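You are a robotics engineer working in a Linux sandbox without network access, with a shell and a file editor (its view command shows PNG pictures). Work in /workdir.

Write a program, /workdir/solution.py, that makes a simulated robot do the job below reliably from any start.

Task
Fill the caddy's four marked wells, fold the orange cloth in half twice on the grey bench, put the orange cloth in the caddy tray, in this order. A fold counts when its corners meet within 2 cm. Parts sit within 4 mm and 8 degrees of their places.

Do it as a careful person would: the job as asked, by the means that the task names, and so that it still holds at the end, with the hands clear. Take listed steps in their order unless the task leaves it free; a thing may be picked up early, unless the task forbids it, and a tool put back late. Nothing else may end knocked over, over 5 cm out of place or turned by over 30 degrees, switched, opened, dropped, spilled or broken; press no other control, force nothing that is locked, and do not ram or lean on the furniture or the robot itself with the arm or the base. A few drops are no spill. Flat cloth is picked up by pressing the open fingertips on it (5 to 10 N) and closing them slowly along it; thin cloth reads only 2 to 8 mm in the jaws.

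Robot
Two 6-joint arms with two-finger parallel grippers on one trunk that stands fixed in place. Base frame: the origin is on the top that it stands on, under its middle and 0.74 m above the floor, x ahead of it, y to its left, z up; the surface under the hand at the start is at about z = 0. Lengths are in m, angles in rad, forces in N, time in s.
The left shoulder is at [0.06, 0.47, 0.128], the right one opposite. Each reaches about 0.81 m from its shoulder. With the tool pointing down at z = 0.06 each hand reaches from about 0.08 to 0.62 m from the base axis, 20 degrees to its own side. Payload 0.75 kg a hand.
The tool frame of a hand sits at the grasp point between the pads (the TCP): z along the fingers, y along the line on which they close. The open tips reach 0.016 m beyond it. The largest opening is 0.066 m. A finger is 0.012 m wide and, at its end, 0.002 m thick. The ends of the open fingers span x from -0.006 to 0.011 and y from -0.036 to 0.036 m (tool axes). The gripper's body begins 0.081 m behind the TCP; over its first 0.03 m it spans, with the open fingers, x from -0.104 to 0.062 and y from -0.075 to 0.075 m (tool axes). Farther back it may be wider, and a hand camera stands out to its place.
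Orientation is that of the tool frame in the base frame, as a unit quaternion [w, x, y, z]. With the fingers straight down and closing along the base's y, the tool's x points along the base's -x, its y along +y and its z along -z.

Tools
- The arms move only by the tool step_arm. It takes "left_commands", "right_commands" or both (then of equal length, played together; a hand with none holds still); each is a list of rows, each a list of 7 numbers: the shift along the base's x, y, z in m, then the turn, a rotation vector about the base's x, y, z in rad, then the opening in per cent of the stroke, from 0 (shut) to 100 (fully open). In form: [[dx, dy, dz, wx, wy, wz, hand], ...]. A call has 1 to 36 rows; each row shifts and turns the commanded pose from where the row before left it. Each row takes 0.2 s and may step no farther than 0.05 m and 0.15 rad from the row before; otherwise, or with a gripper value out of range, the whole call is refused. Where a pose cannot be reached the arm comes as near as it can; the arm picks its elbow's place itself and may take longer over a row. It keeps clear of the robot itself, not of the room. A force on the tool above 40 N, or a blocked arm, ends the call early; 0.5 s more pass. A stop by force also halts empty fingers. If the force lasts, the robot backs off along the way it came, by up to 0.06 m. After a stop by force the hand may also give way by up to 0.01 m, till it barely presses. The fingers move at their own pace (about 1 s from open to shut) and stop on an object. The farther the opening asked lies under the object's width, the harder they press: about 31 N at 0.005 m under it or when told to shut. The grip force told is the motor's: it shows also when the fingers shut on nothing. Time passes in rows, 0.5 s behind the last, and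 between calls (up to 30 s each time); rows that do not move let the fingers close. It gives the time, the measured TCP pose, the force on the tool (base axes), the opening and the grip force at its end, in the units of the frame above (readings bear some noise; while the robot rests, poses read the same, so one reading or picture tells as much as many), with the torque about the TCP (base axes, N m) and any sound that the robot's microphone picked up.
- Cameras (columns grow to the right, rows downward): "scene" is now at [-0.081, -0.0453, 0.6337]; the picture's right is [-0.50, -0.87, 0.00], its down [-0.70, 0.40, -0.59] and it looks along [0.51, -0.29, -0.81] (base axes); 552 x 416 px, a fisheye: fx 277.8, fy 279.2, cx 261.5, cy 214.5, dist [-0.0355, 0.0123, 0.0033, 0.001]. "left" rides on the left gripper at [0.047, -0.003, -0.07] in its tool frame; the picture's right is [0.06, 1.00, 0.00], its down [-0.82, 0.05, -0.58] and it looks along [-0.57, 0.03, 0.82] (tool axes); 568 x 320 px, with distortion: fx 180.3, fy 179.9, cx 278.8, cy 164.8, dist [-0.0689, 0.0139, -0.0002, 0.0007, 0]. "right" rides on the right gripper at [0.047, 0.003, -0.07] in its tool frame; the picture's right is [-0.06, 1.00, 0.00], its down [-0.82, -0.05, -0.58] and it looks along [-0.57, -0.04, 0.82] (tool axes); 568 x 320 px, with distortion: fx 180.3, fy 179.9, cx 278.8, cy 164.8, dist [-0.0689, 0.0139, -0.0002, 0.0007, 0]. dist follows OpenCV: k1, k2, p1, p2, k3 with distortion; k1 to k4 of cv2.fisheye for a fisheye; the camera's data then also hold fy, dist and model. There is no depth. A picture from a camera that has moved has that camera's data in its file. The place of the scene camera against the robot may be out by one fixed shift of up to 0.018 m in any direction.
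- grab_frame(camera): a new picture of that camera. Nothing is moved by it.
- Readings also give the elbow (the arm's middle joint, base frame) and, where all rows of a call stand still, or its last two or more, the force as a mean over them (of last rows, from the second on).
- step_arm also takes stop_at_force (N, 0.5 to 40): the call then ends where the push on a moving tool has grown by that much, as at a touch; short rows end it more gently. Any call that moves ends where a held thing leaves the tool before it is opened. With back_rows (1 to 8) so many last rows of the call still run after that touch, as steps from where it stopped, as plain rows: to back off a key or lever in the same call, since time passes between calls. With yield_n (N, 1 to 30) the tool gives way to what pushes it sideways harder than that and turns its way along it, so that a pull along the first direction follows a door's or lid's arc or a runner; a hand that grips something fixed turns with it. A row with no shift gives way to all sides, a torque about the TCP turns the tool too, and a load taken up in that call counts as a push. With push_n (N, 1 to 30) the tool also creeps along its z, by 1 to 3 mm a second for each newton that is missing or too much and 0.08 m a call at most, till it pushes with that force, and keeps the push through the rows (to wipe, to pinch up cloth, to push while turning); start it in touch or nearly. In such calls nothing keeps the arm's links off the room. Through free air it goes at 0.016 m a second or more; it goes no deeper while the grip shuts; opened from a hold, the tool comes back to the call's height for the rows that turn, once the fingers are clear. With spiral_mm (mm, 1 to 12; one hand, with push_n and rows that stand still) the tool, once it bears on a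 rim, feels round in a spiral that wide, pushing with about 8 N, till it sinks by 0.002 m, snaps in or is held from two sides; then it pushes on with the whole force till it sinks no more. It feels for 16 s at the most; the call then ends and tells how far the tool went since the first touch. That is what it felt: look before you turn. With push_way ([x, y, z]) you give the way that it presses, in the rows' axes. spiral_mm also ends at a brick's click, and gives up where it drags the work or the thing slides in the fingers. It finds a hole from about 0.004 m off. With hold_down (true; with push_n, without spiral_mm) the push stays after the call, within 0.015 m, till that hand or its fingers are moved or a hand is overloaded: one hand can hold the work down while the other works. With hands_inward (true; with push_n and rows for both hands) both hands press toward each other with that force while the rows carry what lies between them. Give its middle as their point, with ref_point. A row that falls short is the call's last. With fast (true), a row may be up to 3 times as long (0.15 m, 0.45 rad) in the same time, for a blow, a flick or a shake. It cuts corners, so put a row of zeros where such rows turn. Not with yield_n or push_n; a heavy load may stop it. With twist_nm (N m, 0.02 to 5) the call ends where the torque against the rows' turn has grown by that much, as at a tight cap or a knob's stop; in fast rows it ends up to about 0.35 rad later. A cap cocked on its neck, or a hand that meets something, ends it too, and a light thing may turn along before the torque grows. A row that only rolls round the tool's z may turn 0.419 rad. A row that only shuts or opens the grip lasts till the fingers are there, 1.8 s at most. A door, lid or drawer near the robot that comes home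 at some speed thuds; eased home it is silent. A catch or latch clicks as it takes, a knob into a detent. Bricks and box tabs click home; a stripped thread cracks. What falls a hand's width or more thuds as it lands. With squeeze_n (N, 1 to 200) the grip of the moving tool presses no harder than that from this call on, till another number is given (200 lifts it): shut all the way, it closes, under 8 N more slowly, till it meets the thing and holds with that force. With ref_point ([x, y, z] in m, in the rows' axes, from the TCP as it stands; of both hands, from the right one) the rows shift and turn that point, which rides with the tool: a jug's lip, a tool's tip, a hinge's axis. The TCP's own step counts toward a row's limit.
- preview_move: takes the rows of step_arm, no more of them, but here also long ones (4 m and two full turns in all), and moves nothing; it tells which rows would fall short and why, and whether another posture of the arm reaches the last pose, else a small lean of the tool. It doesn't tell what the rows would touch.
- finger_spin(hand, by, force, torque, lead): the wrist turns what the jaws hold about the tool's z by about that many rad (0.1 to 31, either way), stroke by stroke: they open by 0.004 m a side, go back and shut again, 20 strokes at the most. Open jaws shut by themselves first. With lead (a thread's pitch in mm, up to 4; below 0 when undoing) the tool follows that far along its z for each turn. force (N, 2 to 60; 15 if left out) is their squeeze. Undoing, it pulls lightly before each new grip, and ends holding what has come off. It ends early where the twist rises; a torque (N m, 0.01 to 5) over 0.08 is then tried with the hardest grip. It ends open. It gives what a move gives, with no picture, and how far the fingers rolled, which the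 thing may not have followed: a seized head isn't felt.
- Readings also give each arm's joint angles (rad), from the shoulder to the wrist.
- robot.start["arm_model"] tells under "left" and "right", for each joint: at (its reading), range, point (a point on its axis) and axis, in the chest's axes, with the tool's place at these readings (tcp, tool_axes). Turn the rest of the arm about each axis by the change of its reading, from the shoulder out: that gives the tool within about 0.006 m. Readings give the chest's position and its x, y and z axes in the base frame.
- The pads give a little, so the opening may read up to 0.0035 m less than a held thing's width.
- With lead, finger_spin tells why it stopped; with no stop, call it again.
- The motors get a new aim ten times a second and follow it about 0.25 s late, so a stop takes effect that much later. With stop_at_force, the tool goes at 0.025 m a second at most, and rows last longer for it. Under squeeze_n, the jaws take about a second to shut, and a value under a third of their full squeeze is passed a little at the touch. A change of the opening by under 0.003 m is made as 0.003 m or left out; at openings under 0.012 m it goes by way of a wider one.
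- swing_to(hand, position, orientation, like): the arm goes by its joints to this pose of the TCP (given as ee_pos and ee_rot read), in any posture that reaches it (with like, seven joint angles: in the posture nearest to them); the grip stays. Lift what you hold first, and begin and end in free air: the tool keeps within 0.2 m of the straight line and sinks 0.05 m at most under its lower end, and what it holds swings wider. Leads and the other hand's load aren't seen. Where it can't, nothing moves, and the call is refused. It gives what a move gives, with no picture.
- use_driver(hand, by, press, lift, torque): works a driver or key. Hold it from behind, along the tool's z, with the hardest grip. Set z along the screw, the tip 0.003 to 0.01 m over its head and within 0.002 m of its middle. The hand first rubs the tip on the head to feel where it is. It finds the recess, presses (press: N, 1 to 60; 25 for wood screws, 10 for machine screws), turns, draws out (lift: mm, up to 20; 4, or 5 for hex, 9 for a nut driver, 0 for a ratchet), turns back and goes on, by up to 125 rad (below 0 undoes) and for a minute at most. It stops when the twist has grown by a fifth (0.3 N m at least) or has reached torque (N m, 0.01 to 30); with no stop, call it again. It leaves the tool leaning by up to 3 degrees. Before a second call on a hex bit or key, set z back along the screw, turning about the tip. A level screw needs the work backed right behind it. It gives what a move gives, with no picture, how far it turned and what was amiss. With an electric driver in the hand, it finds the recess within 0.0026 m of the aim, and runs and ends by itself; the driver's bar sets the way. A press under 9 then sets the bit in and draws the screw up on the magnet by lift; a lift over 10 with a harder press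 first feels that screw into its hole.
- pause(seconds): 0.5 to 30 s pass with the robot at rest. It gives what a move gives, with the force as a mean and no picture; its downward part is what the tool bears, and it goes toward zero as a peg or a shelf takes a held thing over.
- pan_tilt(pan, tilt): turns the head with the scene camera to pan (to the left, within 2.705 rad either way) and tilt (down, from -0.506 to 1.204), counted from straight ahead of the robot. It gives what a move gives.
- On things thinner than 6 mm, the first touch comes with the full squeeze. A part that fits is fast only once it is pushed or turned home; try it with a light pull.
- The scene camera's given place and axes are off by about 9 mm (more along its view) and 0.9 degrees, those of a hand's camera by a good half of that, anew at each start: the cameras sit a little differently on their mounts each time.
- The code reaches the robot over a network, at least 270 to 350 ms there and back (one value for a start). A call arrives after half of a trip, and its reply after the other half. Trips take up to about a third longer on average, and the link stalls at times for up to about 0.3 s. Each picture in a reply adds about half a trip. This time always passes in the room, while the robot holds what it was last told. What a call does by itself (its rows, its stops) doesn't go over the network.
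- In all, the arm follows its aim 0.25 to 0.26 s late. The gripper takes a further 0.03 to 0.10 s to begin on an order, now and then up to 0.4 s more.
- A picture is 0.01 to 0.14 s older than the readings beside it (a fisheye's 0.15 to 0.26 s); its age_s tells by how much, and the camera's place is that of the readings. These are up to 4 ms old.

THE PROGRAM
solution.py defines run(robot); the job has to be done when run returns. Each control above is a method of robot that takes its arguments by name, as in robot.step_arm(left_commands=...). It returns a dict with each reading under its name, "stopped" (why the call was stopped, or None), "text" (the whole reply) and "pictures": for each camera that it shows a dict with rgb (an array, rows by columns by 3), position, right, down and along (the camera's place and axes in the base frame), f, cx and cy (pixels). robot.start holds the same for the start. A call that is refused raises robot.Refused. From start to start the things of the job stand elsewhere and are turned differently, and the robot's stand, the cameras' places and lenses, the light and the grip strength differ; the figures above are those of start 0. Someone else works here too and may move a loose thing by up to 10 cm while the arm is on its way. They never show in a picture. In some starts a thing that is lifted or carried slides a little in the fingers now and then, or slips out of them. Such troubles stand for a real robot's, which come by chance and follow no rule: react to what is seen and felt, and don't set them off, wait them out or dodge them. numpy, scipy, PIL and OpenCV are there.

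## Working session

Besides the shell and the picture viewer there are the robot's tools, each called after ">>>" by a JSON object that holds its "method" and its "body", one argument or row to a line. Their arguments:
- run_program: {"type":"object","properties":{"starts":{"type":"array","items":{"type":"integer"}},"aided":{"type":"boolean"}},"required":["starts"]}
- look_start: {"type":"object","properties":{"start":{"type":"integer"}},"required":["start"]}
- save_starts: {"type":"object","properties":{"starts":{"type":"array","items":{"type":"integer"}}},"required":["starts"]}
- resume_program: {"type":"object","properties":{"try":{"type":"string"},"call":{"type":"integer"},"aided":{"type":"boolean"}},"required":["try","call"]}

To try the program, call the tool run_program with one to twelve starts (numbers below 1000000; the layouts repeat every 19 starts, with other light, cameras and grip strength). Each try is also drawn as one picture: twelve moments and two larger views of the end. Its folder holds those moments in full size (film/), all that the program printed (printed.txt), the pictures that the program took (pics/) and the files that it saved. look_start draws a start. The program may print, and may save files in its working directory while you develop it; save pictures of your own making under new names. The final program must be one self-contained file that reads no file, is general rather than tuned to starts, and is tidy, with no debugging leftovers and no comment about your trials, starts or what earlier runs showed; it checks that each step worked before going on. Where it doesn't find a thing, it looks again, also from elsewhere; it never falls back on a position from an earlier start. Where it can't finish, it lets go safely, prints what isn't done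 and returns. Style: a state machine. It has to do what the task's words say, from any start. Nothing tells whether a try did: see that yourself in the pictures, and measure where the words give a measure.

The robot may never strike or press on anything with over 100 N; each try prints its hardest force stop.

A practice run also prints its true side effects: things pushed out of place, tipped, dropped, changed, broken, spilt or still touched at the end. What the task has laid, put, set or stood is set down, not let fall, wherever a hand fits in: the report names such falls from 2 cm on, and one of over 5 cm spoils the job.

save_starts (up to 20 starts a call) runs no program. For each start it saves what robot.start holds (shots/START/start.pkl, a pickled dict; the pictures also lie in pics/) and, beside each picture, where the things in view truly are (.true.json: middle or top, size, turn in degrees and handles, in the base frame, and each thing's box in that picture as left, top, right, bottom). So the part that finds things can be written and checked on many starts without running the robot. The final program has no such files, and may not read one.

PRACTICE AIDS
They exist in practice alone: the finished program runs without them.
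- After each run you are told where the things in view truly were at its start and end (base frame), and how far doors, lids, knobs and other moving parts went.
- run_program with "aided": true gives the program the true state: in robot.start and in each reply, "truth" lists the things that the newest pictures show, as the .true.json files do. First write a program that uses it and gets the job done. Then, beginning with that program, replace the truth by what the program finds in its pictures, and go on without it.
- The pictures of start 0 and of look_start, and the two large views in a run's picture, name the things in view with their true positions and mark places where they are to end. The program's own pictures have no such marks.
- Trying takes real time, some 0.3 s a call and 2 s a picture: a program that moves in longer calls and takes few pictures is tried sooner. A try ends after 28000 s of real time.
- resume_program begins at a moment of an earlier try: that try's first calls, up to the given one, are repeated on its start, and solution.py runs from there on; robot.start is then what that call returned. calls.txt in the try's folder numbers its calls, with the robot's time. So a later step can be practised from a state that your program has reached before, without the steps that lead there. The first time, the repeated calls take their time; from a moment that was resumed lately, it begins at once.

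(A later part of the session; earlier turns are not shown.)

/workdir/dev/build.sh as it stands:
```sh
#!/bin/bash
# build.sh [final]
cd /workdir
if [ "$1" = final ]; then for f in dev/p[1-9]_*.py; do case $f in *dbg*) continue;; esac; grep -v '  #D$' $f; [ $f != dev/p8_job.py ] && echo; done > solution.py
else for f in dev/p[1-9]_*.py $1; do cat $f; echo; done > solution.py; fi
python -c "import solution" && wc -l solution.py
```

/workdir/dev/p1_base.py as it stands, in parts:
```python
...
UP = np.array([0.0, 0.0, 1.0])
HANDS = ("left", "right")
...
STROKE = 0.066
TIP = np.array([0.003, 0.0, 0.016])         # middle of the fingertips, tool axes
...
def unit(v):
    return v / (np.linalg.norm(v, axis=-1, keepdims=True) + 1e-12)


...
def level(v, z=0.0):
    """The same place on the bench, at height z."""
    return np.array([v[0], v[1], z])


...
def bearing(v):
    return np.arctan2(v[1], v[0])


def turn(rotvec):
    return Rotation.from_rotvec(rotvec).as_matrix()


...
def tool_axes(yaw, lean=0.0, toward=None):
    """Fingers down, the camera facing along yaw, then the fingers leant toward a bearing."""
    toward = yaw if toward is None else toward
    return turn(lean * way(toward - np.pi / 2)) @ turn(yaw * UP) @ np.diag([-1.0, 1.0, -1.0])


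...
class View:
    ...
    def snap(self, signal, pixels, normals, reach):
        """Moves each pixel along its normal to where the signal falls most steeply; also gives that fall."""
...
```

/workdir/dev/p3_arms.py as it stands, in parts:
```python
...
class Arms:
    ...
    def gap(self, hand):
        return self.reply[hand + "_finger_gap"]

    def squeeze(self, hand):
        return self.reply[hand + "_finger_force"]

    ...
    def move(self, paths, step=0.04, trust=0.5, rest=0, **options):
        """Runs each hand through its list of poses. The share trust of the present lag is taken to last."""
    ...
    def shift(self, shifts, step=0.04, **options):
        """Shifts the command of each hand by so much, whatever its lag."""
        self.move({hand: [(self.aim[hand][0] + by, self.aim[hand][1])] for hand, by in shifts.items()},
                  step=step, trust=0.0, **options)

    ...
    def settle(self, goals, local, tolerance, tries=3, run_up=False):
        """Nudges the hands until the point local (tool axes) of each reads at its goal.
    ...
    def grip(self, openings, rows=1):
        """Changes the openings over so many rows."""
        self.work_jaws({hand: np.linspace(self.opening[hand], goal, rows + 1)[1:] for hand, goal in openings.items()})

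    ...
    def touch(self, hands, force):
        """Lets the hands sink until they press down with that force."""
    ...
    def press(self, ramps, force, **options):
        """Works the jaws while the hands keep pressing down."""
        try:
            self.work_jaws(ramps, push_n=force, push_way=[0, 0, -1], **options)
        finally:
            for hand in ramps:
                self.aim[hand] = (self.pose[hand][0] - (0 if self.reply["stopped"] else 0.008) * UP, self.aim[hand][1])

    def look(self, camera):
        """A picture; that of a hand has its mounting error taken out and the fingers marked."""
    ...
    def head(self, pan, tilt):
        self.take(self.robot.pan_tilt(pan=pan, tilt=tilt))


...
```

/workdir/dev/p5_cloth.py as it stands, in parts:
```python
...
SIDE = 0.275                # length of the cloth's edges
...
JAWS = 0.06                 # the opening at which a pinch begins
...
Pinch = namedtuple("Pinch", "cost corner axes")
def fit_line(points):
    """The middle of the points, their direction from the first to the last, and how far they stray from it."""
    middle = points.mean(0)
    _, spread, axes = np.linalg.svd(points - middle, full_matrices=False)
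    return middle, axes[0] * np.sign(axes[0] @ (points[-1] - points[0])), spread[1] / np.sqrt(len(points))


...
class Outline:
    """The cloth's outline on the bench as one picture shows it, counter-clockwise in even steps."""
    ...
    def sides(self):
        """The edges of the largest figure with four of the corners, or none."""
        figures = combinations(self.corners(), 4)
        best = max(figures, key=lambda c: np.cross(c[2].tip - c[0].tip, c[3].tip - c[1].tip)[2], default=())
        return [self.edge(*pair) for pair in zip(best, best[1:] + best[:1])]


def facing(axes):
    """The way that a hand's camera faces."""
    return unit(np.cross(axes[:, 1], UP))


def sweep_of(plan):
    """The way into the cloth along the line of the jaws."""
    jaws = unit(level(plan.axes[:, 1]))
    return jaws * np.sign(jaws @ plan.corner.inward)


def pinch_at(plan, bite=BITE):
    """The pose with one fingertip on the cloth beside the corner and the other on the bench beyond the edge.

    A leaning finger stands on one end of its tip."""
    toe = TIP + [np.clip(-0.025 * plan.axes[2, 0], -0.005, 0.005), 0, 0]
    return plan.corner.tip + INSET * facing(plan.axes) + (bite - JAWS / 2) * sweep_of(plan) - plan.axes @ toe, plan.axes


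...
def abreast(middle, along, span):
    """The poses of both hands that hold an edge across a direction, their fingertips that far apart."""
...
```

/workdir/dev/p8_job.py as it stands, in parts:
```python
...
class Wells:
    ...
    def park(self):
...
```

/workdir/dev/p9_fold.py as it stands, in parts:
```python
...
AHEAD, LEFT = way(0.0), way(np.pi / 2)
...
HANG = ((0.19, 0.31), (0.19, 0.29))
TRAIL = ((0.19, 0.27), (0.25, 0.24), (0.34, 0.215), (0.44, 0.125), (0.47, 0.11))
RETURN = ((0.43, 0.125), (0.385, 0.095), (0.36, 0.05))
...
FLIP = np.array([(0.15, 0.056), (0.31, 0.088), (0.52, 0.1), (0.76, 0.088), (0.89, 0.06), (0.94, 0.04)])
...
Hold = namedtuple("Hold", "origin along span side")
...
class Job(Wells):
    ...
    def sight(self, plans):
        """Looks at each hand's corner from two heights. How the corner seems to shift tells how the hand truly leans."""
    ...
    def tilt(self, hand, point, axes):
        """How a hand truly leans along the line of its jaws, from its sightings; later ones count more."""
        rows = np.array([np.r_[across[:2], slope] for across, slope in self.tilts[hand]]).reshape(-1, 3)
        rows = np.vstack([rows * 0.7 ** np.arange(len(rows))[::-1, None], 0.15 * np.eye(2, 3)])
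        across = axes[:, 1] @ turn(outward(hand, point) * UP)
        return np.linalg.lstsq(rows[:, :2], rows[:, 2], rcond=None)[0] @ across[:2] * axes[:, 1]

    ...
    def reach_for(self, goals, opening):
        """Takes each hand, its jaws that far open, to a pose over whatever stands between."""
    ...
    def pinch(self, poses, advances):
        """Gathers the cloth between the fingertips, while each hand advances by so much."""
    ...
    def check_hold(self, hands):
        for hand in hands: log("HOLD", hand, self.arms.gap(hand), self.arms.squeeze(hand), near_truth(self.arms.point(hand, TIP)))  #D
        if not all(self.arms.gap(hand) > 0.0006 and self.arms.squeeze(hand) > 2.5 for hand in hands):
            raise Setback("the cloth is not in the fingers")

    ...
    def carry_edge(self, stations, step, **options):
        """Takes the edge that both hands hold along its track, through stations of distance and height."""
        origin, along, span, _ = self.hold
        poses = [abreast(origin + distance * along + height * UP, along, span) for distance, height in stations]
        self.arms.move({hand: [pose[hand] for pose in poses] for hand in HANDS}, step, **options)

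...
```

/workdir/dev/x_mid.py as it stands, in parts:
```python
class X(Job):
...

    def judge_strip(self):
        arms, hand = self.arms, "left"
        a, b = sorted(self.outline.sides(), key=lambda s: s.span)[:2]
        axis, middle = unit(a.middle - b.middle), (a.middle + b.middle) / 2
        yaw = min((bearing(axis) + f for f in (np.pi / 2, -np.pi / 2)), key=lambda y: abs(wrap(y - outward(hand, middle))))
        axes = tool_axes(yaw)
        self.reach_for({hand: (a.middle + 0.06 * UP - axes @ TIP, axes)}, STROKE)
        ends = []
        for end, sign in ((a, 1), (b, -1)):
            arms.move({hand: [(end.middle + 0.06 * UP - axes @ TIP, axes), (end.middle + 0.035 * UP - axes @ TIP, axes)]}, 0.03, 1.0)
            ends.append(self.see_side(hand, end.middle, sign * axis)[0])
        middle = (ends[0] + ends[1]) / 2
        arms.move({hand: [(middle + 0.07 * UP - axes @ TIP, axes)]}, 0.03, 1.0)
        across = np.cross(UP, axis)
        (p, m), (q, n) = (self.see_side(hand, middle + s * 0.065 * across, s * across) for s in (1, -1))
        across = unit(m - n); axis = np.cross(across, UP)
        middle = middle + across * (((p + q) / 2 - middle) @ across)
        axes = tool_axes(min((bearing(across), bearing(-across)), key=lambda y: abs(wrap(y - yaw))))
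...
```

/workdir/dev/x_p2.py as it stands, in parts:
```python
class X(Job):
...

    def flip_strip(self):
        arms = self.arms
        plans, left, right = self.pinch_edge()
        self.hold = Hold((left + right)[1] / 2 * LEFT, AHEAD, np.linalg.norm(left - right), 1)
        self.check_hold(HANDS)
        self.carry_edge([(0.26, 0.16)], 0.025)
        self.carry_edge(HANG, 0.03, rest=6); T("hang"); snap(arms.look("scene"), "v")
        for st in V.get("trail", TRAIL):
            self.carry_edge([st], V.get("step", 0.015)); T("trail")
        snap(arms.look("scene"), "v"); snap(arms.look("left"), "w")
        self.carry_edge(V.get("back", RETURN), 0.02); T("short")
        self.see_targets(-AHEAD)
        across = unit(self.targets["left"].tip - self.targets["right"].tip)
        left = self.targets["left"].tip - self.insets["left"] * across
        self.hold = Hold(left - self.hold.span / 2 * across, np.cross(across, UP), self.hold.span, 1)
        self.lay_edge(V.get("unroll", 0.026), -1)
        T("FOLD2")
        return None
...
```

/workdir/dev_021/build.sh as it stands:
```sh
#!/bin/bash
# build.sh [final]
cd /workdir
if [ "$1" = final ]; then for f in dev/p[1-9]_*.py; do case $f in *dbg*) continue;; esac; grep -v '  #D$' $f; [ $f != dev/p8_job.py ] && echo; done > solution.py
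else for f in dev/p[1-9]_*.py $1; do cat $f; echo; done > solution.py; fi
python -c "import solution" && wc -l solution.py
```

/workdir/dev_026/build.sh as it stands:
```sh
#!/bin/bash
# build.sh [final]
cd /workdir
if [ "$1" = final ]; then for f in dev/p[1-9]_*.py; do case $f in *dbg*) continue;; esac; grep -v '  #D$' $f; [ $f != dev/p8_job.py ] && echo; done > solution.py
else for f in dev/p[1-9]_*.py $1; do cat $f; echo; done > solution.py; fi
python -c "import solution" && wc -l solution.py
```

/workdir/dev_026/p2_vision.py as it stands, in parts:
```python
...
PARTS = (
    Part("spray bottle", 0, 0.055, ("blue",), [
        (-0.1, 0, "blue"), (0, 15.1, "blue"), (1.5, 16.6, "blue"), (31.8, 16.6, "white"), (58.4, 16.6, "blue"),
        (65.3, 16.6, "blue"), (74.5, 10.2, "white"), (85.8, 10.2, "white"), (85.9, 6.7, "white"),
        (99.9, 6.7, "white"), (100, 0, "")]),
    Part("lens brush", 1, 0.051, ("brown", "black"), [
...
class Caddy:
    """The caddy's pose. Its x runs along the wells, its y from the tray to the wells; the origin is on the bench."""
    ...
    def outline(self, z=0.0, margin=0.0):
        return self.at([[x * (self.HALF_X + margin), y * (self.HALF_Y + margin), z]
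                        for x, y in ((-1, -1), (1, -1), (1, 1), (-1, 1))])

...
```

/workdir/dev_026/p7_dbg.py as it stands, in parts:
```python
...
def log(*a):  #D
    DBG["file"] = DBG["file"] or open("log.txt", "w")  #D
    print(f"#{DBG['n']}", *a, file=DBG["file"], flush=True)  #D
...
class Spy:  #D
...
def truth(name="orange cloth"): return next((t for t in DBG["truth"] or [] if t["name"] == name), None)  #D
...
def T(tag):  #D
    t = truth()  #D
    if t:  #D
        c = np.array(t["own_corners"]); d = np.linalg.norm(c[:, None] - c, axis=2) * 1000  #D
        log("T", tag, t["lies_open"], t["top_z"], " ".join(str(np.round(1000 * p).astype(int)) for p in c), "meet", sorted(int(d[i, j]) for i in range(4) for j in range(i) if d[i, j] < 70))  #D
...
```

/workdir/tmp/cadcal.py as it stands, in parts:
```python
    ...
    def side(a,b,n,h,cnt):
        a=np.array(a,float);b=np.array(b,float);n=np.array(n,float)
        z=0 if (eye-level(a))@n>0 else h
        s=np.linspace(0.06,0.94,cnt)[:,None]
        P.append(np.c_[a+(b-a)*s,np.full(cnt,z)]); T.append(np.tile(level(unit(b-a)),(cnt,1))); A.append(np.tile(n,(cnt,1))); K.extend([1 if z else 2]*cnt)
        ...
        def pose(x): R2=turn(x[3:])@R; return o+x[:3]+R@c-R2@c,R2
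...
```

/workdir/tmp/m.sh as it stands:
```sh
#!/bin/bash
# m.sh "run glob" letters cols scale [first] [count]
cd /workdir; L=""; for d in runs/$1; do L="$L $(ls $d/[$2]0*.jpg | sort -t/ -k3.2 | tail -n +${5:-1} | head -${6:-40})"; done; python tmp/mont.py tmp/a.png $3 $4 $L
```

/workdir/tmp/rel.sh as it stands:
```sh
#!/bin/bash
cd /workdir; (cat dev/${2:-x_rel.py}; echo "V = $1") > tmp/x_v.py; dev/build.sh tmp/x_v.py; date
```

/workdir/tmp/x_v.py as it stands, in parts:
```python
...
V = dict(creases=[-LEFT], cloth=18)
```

View /workdir/tmp/a.png

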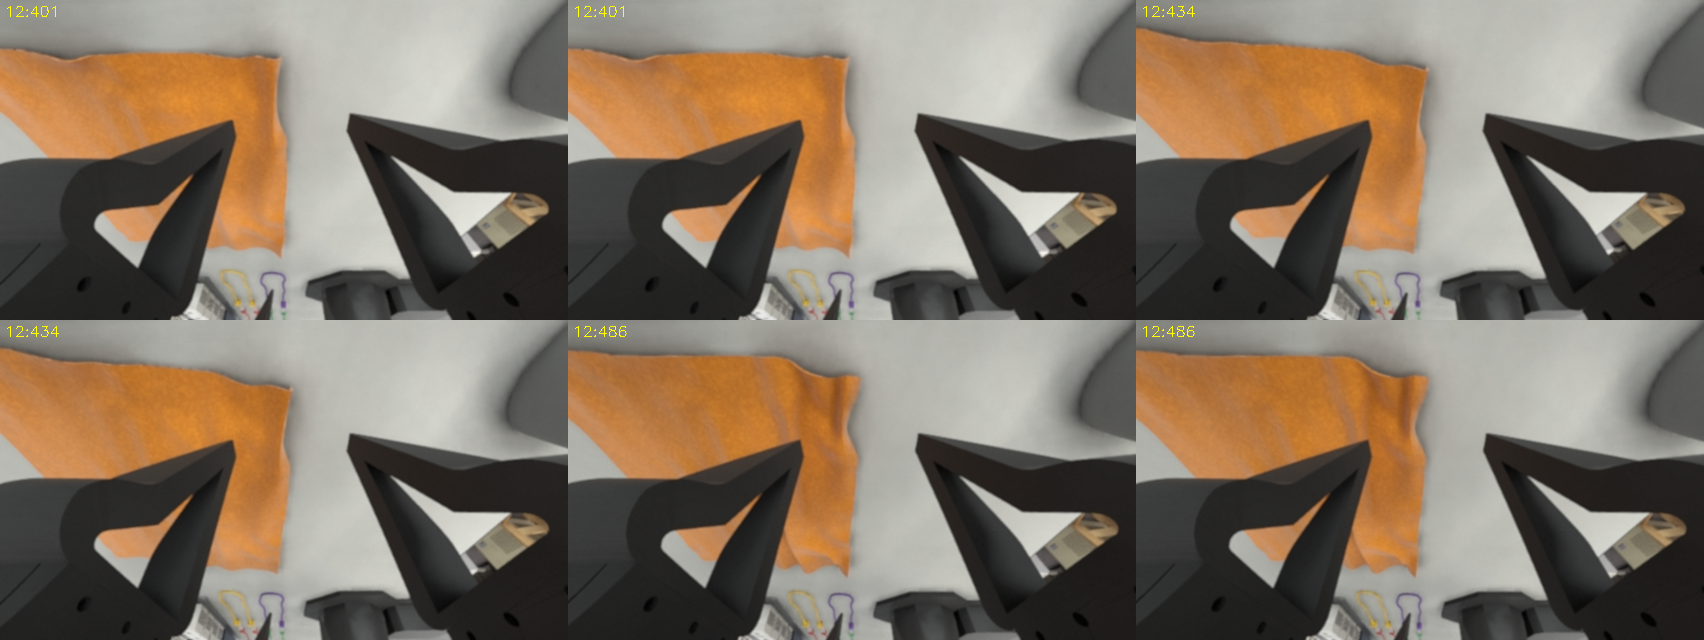

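```bash
cd /workdir; python - <<'EOF'
s=open('dev/x_p2.py').read()
s=s.replace('''    def flip_strip(self):
        arms = self.arms
''','''    def judge_strip(self):
        end = min(self.outline.sides(), key=lambda side: side.out[0])
        poses = abreast(end.middle, AHEAD, 0.085)
        self.plans = {hand: Pinch(0.0, corner, poses[hand][1]) for hand, corner in zip(HANDS, (end.left, end.right))}
        self.bite = V["bite"]; self.low = V.get("low", 0.014)
        return self.flip_strip

    def flip_strip(self):
        arms = self.arms
''')
s=s.replace('''        self.carry_edge([(0.26, 0.16)], 0.025)
        self.carry_edge(HANG, 0.03, rest=6); T("hang"); snap(arms.look("scene"), "v")
        for st in V.get("trail", TRAIL):
            self.carry_edge([st], V.get("step", 0.015)); T("trail")
        snap(arms.look("scene"), "v"); snap(arms.look("left"), "w")
        self.carry_edge(V.get("back", RETURN), 0.02); T("short")
''','''        self.carry_edge(((0.3, 0.16),) + HANG, 0.03, rest=4); T("hang")
        self.carry_edge(V.get("trail", TRAIL) + RETURN, V.get("step", 0.018)); T("short")
''')
open('dev/x_p2.py','w').write(s)
EOF
tmp/rel.sh "dict(creases=[-LEFT], cloth=18, bite=0.048, unroll=0.036)" x_p2.py
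cat > tmp/r.sh <<'EOF'
#!/bin/bash
cd /workdir; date; d=$(ls -d runs/* | tail -1); echo $d; grep -E " T |PINCH|HOLD|SETB|LOWER|tips|targets" $d/log.txt | sed 's/np.float64//g; s/array//g' | grep -v "T survey" | cut -c1-150; tmp/m.sh "$(basename $d)" ${1:-w} 3 1 >/dev/null
EOF
chmod +x tmp/r.sh
```

```text
1999 solution.py
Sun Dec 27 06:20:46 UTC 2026
```

>>> {"method": "resume_program", "body": {
  "try": "031_start7",
  "call": 251,
  "aided": true
}}

```text
start 7: the program ran to its end; ended at 527 s after 29 calls; force stops 0; side effects: none; picture: runs/043_start7/film.png
truly, at the start (base frame, m): teal caddy middle [0.529, -0.148, 0.014], turned 85.0 degrees; small spray bottle middle [0.457, 0.096, 0.05], turned 63.0 degrees; lens brush middle [0.273, -0.11, 0.048], turned 42.0 degrees; swab tube middle [0.235, -0.026, 0.04], turned -132.0 degrees; air duster can middle [0.123, -0.139, 0.05], turned 26.0 degrees; orange cloth middle [0.307, 0.12, 0.019], its own corners [[0.244, 0.206, 0.03], [0.286, 0.12, 0.001], [0.255, 0.084, 0.006], [0.375, 0.183, 0.001]], 26% lying open; grey bench top [0.341, -0.025, 0.0], turned -90.0 degrees; caddy tray top [0.557, -0.151, 0.004], turned 85.0 degrees; white panel meter middle [0.326, -0.36, 0.021], turned -90.0 degrees; black panel meter middle [0.246, -0.36, 0.021], turned -90.0 degrees; grey panel meter middle [0.406, -0.36, 0.021], turned -90.0 degrees; yellow patch lead middle [0.326, 0.434, 0.003]; purple patch lead middle [0.238, 0.434, 0.003]; black pointer knob middle [0.298, -0.438, 0.01], turned -90.0 degrees; red mushroom head middle [0.364, -0.438, 0.013], turned -90.0 degrees; blue pointer knob middle [0.237, -0.438, 0.01], turned -90.0 degrees
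truly, at the end (base frame, m): teal caddy middle [0.528, -0.149, 0.014], turned 84.0 degrees; small spray bottle middle [0.423, -0.214, 0.054], turned 43.0 degrees; lens brush middle [0.428, -0.163, 0.052], turned 48.0 degrees; swab tube middle [0.433, -0.117, 0.044], turned -123.0 degrees; air duster can middle [0.437, -0.067, 0.054], turned 7.0 degrees; orange cloth middle [0.371, 0.137, 0.006], its own corners [[0.308, 0.196, 0.016], [0.31, 0.19, 0.007], [0.283, 0.182, 0.001], [0.303, 0.197, 0.001]], 27% lying open; grey bench top [0.341, -0.025, 0.0], turned -90.0 degrees; yellow patch lead middle [0.326, 0.434, 0.003]; purple patch lead middle [0.238, 0.434, 0.003]; yellow network plug middle [0.305, 0.569, 0.007], turned 0.0 degrees; yellow network plug middle [0.347, 0.569, 0.007], turned 0.0 degrees; purple network plug middle [0.259, 0.569, 0.007], turned 0.0 degrees; purple network plug middle [0.217, 0.569, 0.007], turned 0.0 degrees
```

```bash
cd /workdir; tmp/r.sh
```

```text
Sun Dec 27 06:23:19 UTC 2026
runs/043_start7
#13 T before 0.49 0.018 [252 206   3] [251 205   1] [526 214   6] [520 213  11] meet [2, 7]
#19 T peeled 0.39 0.046 [312 214  33] [314 207  27] [520 219   5] [514 218  10] meet [7, 9]
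#19 PINCH 67 {'left': (0.02627393850405649), 'right': (0.031729185079417)}
#19 HOLD left 0.0032 33.0 (1, ([ 1, 20,  1]))
#19 HOLD right 0.0086 10.8 (1, ([ -2, 103,  10]))
#20 T hang 0.08 0.311 [193 211 298] [195 204 291] [189 216  40] [194 221  56] meet [10, 17]
#21 T short 0.28 0.074 [360 210  62] [362 203  55] [284 182   3] [304 195   3] meet [10, 23]
#23 LOWER 133 [((0.04), (3, ([-2,  0,  3]))), ((0.48), (2, ([-26, 120,   3])))]
#25 T down 0.26 0.042 [341 197  30] [344 189  23] [283 182   4] [303 196   3] meet [11, 24, 46, 46, 64, 65]
#25   tips [([0.3429, 0.1694, 0.0215]), ([0.3445, 0.1023, 0.0211])] [0.0034, 0.0084]
#26 T wiped 0.27 0.028 [308 196  16] [310 190   7] [283 182   1] [303 197   1] meet [11, 11, 15, 25, 28, 32]
#29 T FOLD2 0.27 0.027 [308 196  16] [310 190   7] [283 182   1] [303 197   1] meet [11, 11, 15, 25, 28, 32]
```

View /workdir/tmp/a.png

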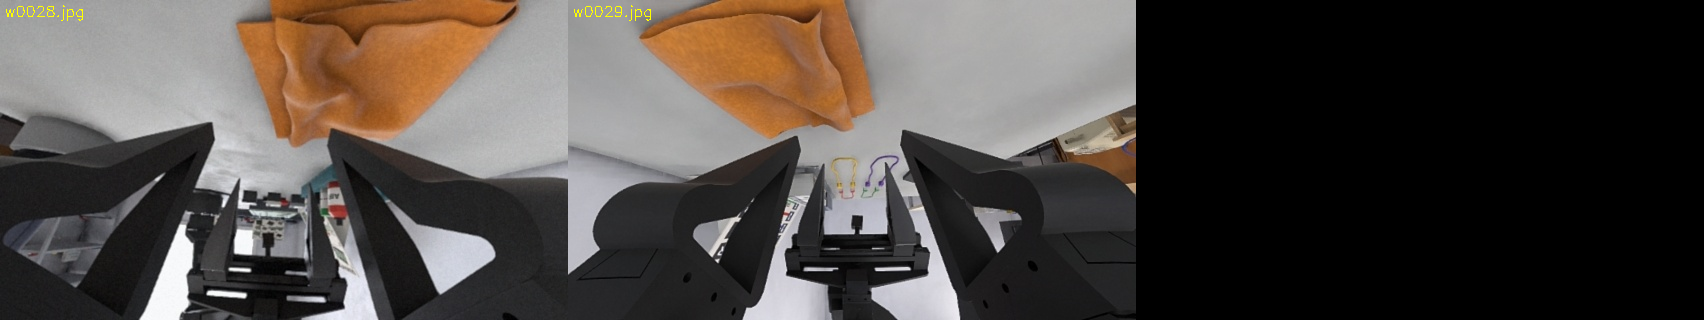

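```bash
cd /workdir; cat > dev/x_one.py <<'EOF'
class X(Job):
    def begin(self):
        self.park(); self.arms.head(0.0, 1.0); self.arms.look("scene")
        c, t = np.array(truth("teal caddy")["centre"]), np.array(truth("caddy tray")["top"])
        self.caddy = Caddy(level(c), turn((bearing(c - t) - np.pi / 2) * UP)); self.seated = set(PARTS)
        self.creases = V.get("creases", []); self.tries["cloth"] = V.get("cloth", 7); self.tries["setback"] = 8
        return self.survey_cloth

    def see_side(self, hand, middle, out):
        outline = Outline(self.arms.look(hand), middle, 0.12, 0.001)
        along = np.cross(UP, out)
        normals = np.cross(unit(np.roll(outline.points, -3, 0) - np.roll(outline.points, 3, 0)), UP)
        near = outline.points[outline.seen & (normals @ out > 0.8) & (np.abs((outline.points - middle) @ along) < 0.045)]
        near = near[np.argsort(near @ along)]
        point, direction, stray = fit_line(near)
        log("SIDE", point, np.degrees(bearing(np.cross(direction, UP))), stray, len(near))
        return point + direction * ((middle - point) @ direction), np.cross(direction, UP)

    def judge_strip(self):
        arms, hand = self.arms, "left"
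        end = min(self.outline.sides(), key=lambda side: side.out[0])
        c = np.array(truth()["own_corners"]); a, b = level(c[1]), level(c[2]); s = unit(b - a); right = np.cross(s, UP)
        spot = a + V["d"] * right
        axes = tool_axes(bearing(right))
        self.reach_for({hand: (spot + 0.035 * UP - axes @ TIP, axes)}, STROKE)
        spot, out = self.see_side(hand, spot, -s)
        axes = turn(np.cross(self.tilt(hand, spot, axes), UP)) @ axes
        T("before")
        bite = V["bite"]
        self.pinch({hand: (spot + (bite - JAWS / 2) * s - axes @ TIP, axes)}, {hand: JAWS / 2 * s})
        T("pinched"); snap(arms.look(hand), "w")
        origin = level(arms.point(hand, TIP))
        arms.shift({hand: 0.035 * UP + 0.02 * s}, 0.015); T("peeled"); snap(arms.look(hand), "w")
        self.check_hold([hand])
        way_ = SIDE - bite - V.get("unroll", 0.045)
        def go(stations, step=0.02, **k):
            arms.move({hand: [(origin + d * s + h * UP - axes @ TIP, axes) for d, h in stations]}, step, **k)
        go(FLIP[:3] * [way_, 1]); T("mid"); snap(arms.look(hand), "w")
        go(FLIP[3:] * [way_, 1]); T("short"); snap(arms.look(hand), "w")
        go([(way_, 0.021)], 0.01, trust=1.0); T("down"); log("tips", arms.point(hand, TIP))
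        arms.grip({hand: 0.016}); T("opened")
        arms.shift({hand: 0.045 * s - 0.004 * UP}, 0.01); T("wiped")
        arms.opening[hand] = STROKE
        arms.shift({hand: 0.06 * UP}, 0.03); T("FOLD2"); snap(arms.look(hand), "w")
        arms.shift({hand: -0.07 * s - 0.05 * right}, 0.03); snap(arms.look(hand), "w")
        return None
def run(robot):
    x = X(Spy(robot)); x.run(x.begin)
EOF
tmp/rel.sh "dict(creases=[-LEFT], cloth=18, bite=0.035, d=0.062)" x_one.py
```

```text
2016 solution.py
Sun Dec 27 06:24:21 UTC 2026
```

>>> {"method": "resume_program", "body": {
  "try": "031_start7",
  "call": 251,
  "aided": true
}}

```text
start 7: the program ran to its end; ended at 517 s after 27 calls; force stops 0; side effects: none; picture: runs/044_start7/film.png
truly, at the start (base frame, m): teal caddy middle [0.529, -0.148, 0.014], turned 85.0 degrees; small spray bottle middle [0.457, 0.096, 0.05], turned 63.0 degrees; lens brush middle [0.273, -0.11, 0.048], turned 42.0 degrees; swab tube middle [0.235, -0.026, 0.04], turned -132.0 degrees; air duster can middle [0.123, -0.139, 0.05], turned 26.0 degrees; orange cloth middle [0.307, 0.12, 0.019], its own corners [[0.244, 0.206, 0.03], [0.286, 0.12, 0.001], [0.255, 0.084, 0.006], [0.375, 0.183, 0.001]], 26% lying open; grey bench top [0.341, -0.025, 0.0], turned -90.0 degrees; caddy tray top [0.557, -0.151, 0.004], turned 85.0 degrees; white panel meter middle [0.326, -0.36, 0.021], turned -90.0 degrees; black panel meter middle [0.246, -0.36, 0.021], turned -90.0 degrees; grey panel meter middle [0.406, -0.36, 0.021], turned -90.0 degrees; yellow patch lead middle [0.326, 0.434, 0.003]; purple patch lead middle [0.238, 0.434, 0.003]; black pointer knob middle [0.298, -0.438, 0.01], turned -90.0 degrees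; red mushroom head middle [0.364, -0.438, 0.013], turned -90.0 degrees; blue pointer knob middle [0.237, -0.438, 0.01], turned -90.0 degrees
truly, at the end (base frame, m): teal caddy middle [0.528, -0.149, 0.014], turned 84.0 degrees; small spray bottle middle [0.423, -0.214, 0.054], turned 43.0 degrees; lens brush middle [0.428, -0.163, 0.052], turned 48.0 degrees; swab tube middle [0.433, -0.117, 0.044], turned -123.0 degrees; air duster can middle [0.437, -0.067, 0.054], turned 7.0 degrees; orange cloth middle [0.46, 0.143, 0.007], its own corners [[0.54, 0.196, 0.02], [0.443, 0.123, 0.009], [0.524, 0.214, 0.003], [0.519, 0.214, 0.011]], 26% lying open; grey bench top [0.341, -0.025, 0.0], turned -90.0 degrees; caddy tray top [0.556, -0.151, 0.004], turned 84.0 degrees; blue pointer knob middle [0.237, -0.438, 0.01], turned -90.0 degrees; black pointer knob middle [0.298, -0.438, 0.01], turned -90.0 degrees; black panel meter middle [0.246, -0.36, 0.021], turned -90.0 degrees; red mushroom head middle [0.364, -0.438, 0.013], turned -90.0 degrees; white panel meter middle [0.326, -0.36, 0.021], turned -90.0 degrees; yellow patch lead middle [0.326, 0.434, 0.003]; grey panel meter middle [0.406, -0.36, 0.021], turned -90.0 degrees; yellow stop collar middle [0.441, -0.443, 0.005], turned -90.0 degrees
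```

```bash
cd /workdir; tmp/r.sh
```

```text
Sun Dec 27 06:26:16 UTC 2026
runs/044_start7
#9 T before 0.49 0.018 [252 206   3] [251 205   1] [526 214   6] [520 213  11] meet [2, 7]
#13 T pinched 0.47 0.02 [249 186   7] [251 188   1] [524 214   6] [518 213  10] meet [6, 7]
#15 T peeled 0.44 0.038 [264 178  20] [263 179   4] [524 214   6] [518 213  10] meet [7, 16]
#16 HOLD left 0.008 14.9 (0, ([-44,  38,  -2]))
#17 T mid 0.3 0.118 [350 186 102] [357 138  57] [524 214   6] [518 213  10] meet [7, 66]
#19 T short 0.25 0.057 [434 195  47] [436 128  11] [524 214   6] [518 213  10] meet [7]
#21 T down 0.25 0.036 [454 198  30] [439 131  18] [524 214   5] [519 214  11] meet [7, 69, 69]
#21 tips [0.4817 0.1414 0.0204]
#22 T opened 0.25 0.043 [490 207  39] [438 129  12] [524 214   5] [519 214  11] meet [7, 40, 48]
#23 T wiped 0.26 0.041 [541 196  19] [443 123   9] [524 214   3] [519 214  11] meet [9, 29, 29]
#24 T FOLD2 0.26 0.042 [540 196  20] [443 123   9] [524 214   3] [519 214  11] meet [9, 29, 29]
```

View /workdir/tmp/a.png

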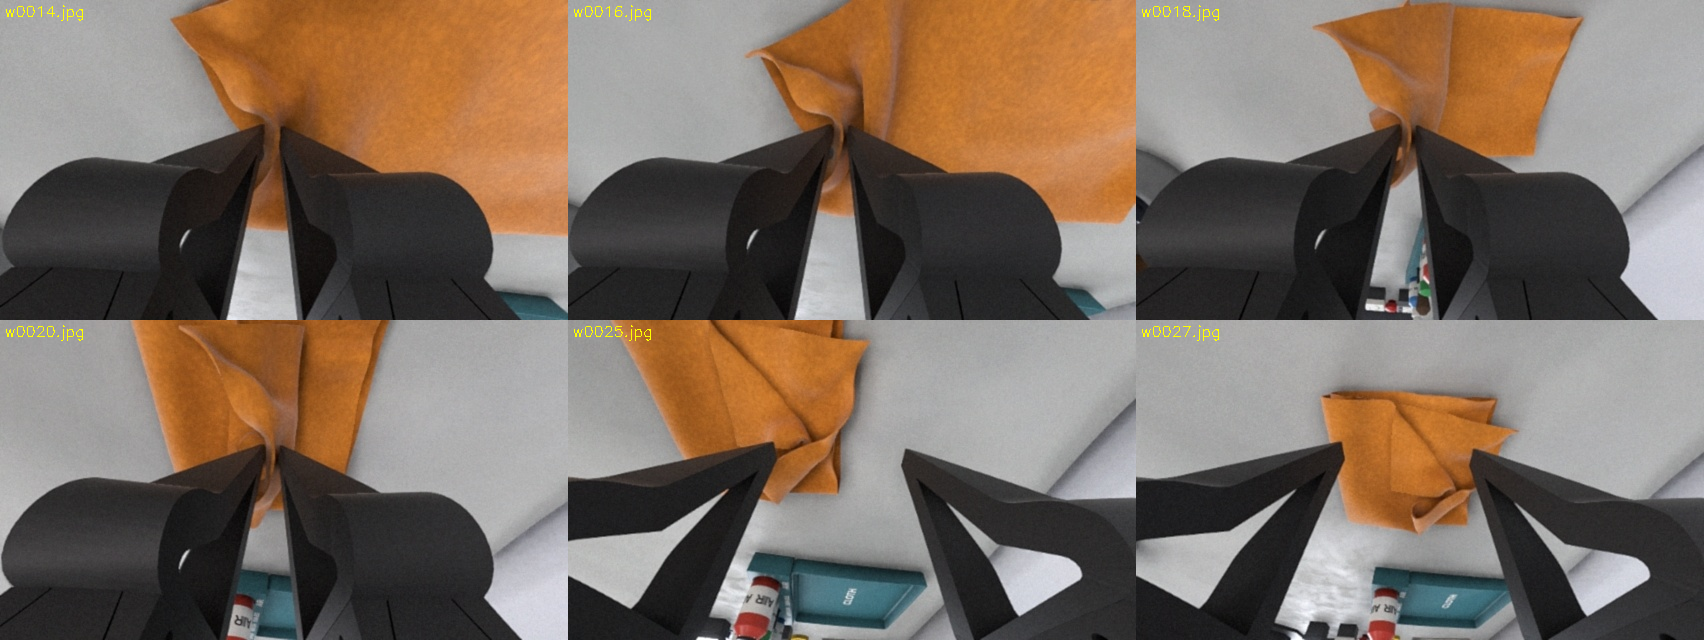

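```bash
cd /workdir; cat > dev/x_two.py <<'EOF'
class X(Job):
    def begin(self):
        self.park(); self.arms.head(0.0, 1.0); self.arms.look("scene")
        c, t = np.array(truth("teal caddy")["centre"]), np.array(truth("caddy tray")["top"])
        self.caddy = Caddy(level(c), turn((bearing(c - t) - np.pi / 2) * UP)); self.seated = set(PARTS)
        self.creases = V.get("creases", []); self.tries["cloth"] = V.get("cloth", 7); self.tries["setback"] = 8
        return self.survey_cloth

    def judge_strip(self):
        arms = self.arms
        end = min(self.outline.sides(), key=lambda side: side.out[0])
        poses = abreast(end.middle, AHEAD, 0.085)
        self.plans = {hand: Pinch(0.0, corner, poses[hand][1]) for hand, corner in zip(HANDS, (end.left, end.right))}
        plans = self.sight(self.plans)
        T("before")
        bite, force = V["bite"], V.get("force", 7)
        poses = {hand: pinch_at(plan, bite) for hand, plan in plans.items()}
        poses = {hand: (p - V.get("out", 0.004) * facing(a), a) for hand, (p, a) in poses.items()}
        goals = {hand: tcp + 0.007 * UP for hand, (tcp, _) in poses.items()}
        arms.opening.update({hand: JAWS for hand in poses})
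        arms.move({hand: [(goals[hand], axes)] for hand, (_, axes) in poses.items()}, 0.01, 1.0)
        arms.settle(goals, np.zeros(3), np.array([0.003, 0.003, 0.006]))
        arms.touch(poses, force)
        for hand in poses: log("touch", hand, (1000 * (arms.pose[hand][0] - poses[hand][0]) @ poses[hand][1]).round(1))
        T("touched")
        shut = V["shut"]
        ramp = np.linspace(JAWS, shut, 9)[1:]
        adv = {hand: (JAWS - shut) / 2 * sweep_of(plan) - V.get("pull", 0.008) * facing(plan.axes) for hand, plan in plans.items()}
        arms.press({hand: ramp for hand in poses}, force, shifts={hand: np.tile(a / 8, (8, 1)) for hand, a in adv.items()})
        for hand in poses: log("closed", hand, (1000 * (arms.pose[hand][0] - poses[hand][0]) @ poses[hand][1]).round(1), arms.gap(hand), arms.squeeze(hand))
        T("pinched")
        for h in HANDS: snap(arms.look(h), "w")
        left, right = (level(arms.point(hand, TIP)) for hand in HANDS)
        arms.shift({hand: 0.035 * UP + 0.02 * sweep_of(plan) for hand, plan in plans.items()}, 0.015)
        T("peeled"); log("PINCH", round(1000 * np.linalg.norm(left - right)), [(arms.gap(h), arms.squeeze(h)) for h in HANDS])
        c = np.array(truth()["own_corners"]); s = unit(np.cross(plans["left"].corner.tip - plans["right"].corner.tip, UP))
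        self.hold = Hold((left + right) / 2, s, np.linalg.norm(left - right), 1)
        way_ = SIDE - bite - V.get("unroll", 0.045)
        self.carry_edge(FLIP * [way_, 1], 0.02); T("short"); snap(arms.look("left"), "w")
        self.carry_edge([(way_, V.get("low", 0.021))], 0.01, trust=1.0); T("down"); log("  tips", [arms.point(h, TIP) for h in HANDS])
        arms.grip({hand: V.get("gap", 0.016) for hand in HANDS}); T("opened")
        arms.shift({hand: V.get("wipe", 0.045) * s - V.get("sink", 0.004) * UP for hand in HANDS}, 0.01); T("wiped")
        arms.shift({hand: 0.06 * UP for hand in HANDS}, 0.03); T("FOLD2")
        for h in HANDS: snap(arms.look(h), "w")
        return None
def run(robot):
    x = X(Spy(robot)); x.run(x.begin)
EOF
sed -i 's/ T |PINCH/ T |touch|closed|PINCH/' tmp/r.sh
tmp/rel.sh "dict(creases=[-LEFT], cloth=18, bite=0.038, shut=0.009)" x_two.py
```

```text
2015 solution.py
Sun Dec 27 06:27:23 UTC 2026
```

>>> {"method": "resume_program", "body": {
  "try": "031_start7",
  "call": 251,
  "aided": true
}}

```text
start 7: the program ran to its end; ended at 525 s after 29 calls; force stops 0; side effects: none; picture: runs/045_start7/film.png
truly, at the start (base frame, m): teal caddy middle [0.529, -0.148, 0.014], turned 85.0 degrees; small spray bottle middle [0.457, 0.096, 0.05], turned 63.0 degrees; lens brush middle [0.273, -0.11, 0.048], turned 42.0 degrees; swab tube middle [0.235, -0.026, 0.04], turned -132.0 degrees; air duster can middle [0.123, -0.139, 0.05], turned 26.0 degrees; orange cloth middle [0.307, 0.12, 0.019], its own corners [[0.244, 0.206, 0.03], [0.286, 0.12, 0.001], [0.255, 0.084, 0.006], [0.375, 0.183, 0.001]], 26% lying open; grey bench top [0.341, -0.025, 0.0], turned -90.0 degrees; caddy tray top [0.557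, -0.151, 0.004], turned 85.0 degrees; white panel meter middle [0.326, -0.36, 0.021], turned -90.0 degrees; black panel meter middle [0.246, -0.36, 0.021], turned -90.0 degrees; grey panel meter middle [0.406, -0.36, 0.021], turned -90.0 degrees; yellow patch lead middle [0.326, 0.434, 0.003]; purple patch lead middle [0.238, 0.434, 0.003]; black pointer knob middle [0.298, -0.438, 0.01], turned -90.0 degrees; red mushroom head middle [0.364, -0.438, 0.013], turned -90.0 degrees; blue pointer knob middle [0.237, -0.438, 0.01], turned -90.0 degrees
truly, at the end (base frame, m): teal caddy middle [0.528, -0.149, 0.014], turned 84.0 degrees; small spray bottle middle [0.423, -0.214, 0.054], turned 43.0 degrees; lens brush middle [0.428, -0.163, 0.052], turned 48.0 degrees; swab tube middle [0.433, -0.117, 0.044], turned -123.0 degrees; air duster can middle [0.437, -0.067, 0.054], turned 7.0 degrees; orange cloth middle [0.445, 0.141, 0.006], its own corners [[0.505, 0.203, 0.021], [0.399, 0.115, 0.016], [0.517, 0.216, 0.004], [0.511, 0.216, 0.011]], 27% lying open; grey bench top [0.341, -0.025, 0.0], turned -90.0 degrees; caddy tray top [0.556, -0.151, 0.004], turned 84.0 degrees; yellow patch lead middle [0.326, 0.434, 0.003]; purple patch lead middle [0.238, 0.434, 0.003]; yellow network plug middle [0.347, 0.569, 0.007], turned 0.0 degrees; patch chart middle [0.615, 0.61, 0.133], turned -90.0 degrees; yellow network plug middle [0.305, 0.569, 0.007], turned 0.0 degrees
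```

```bash
cd /workdir; tmp/r.sh
```

```text
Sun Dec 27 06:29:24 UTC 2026
runs/045_start7
#13 T before 0.49 0.018 [252 206   3] [251 205   1] [526 214   6] [520 213  11] meet [2, 7]
#17 touch left [-0.6 -0.5 -0.2]
#17 touch right [-2.8 -0.7  2.1]
#17 T touched 0.49 0.018 [250 204   2] [251 205   1] [526 214   6] [520 213  11] meet [1, 7]
#18 closed left [ 2.4 21.1 -1.6] 0.0086 2.6
#18 closed right [ -0.3 -18.5  -0.1] 0.0084 3.3
#18 T pinched 0.45 0.02 [276 210  11] [278 198   1] [518 214   5] [512 213  10] meet [7, 15]
#21 T peeled 0.45 0.038 [297 205  37] [260 176   1] [518 215   5] [513 214  10] meet [7, 59]
#21 PINCH 90 [(0.0078, 0.1), (0.0073, 0.2)]
#22 T short 0.27 0.059 [454 202  50] [390 113  17] [516 216   5] [511 215  10] meet [7]
#24 T down 0.27 0.033 [468 200  32] [393 114  17] [517 216   5] [511 215  10] meet [7, 50, 58]
#24   tips [([0.4688, 0.1934, 0.021 ]), ([0.4685, 0.1018, 0.017 ])]
#25 T opened 0.27 0.038 [476 197  38] [393 114  17] [517 216   5] [511 215  10] meet [7, 48, 55]
#26 T wiped 0.27 0.022 [513 195  17] [399 115  16] [517 216   4] [511 216  11] meet [9, 21, 25]
#27 T FOLD2 0.27 0.023 [505 203  21] [399 115  16] [517 216   4] [511 216  11] meet [9, 17, 24]
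```

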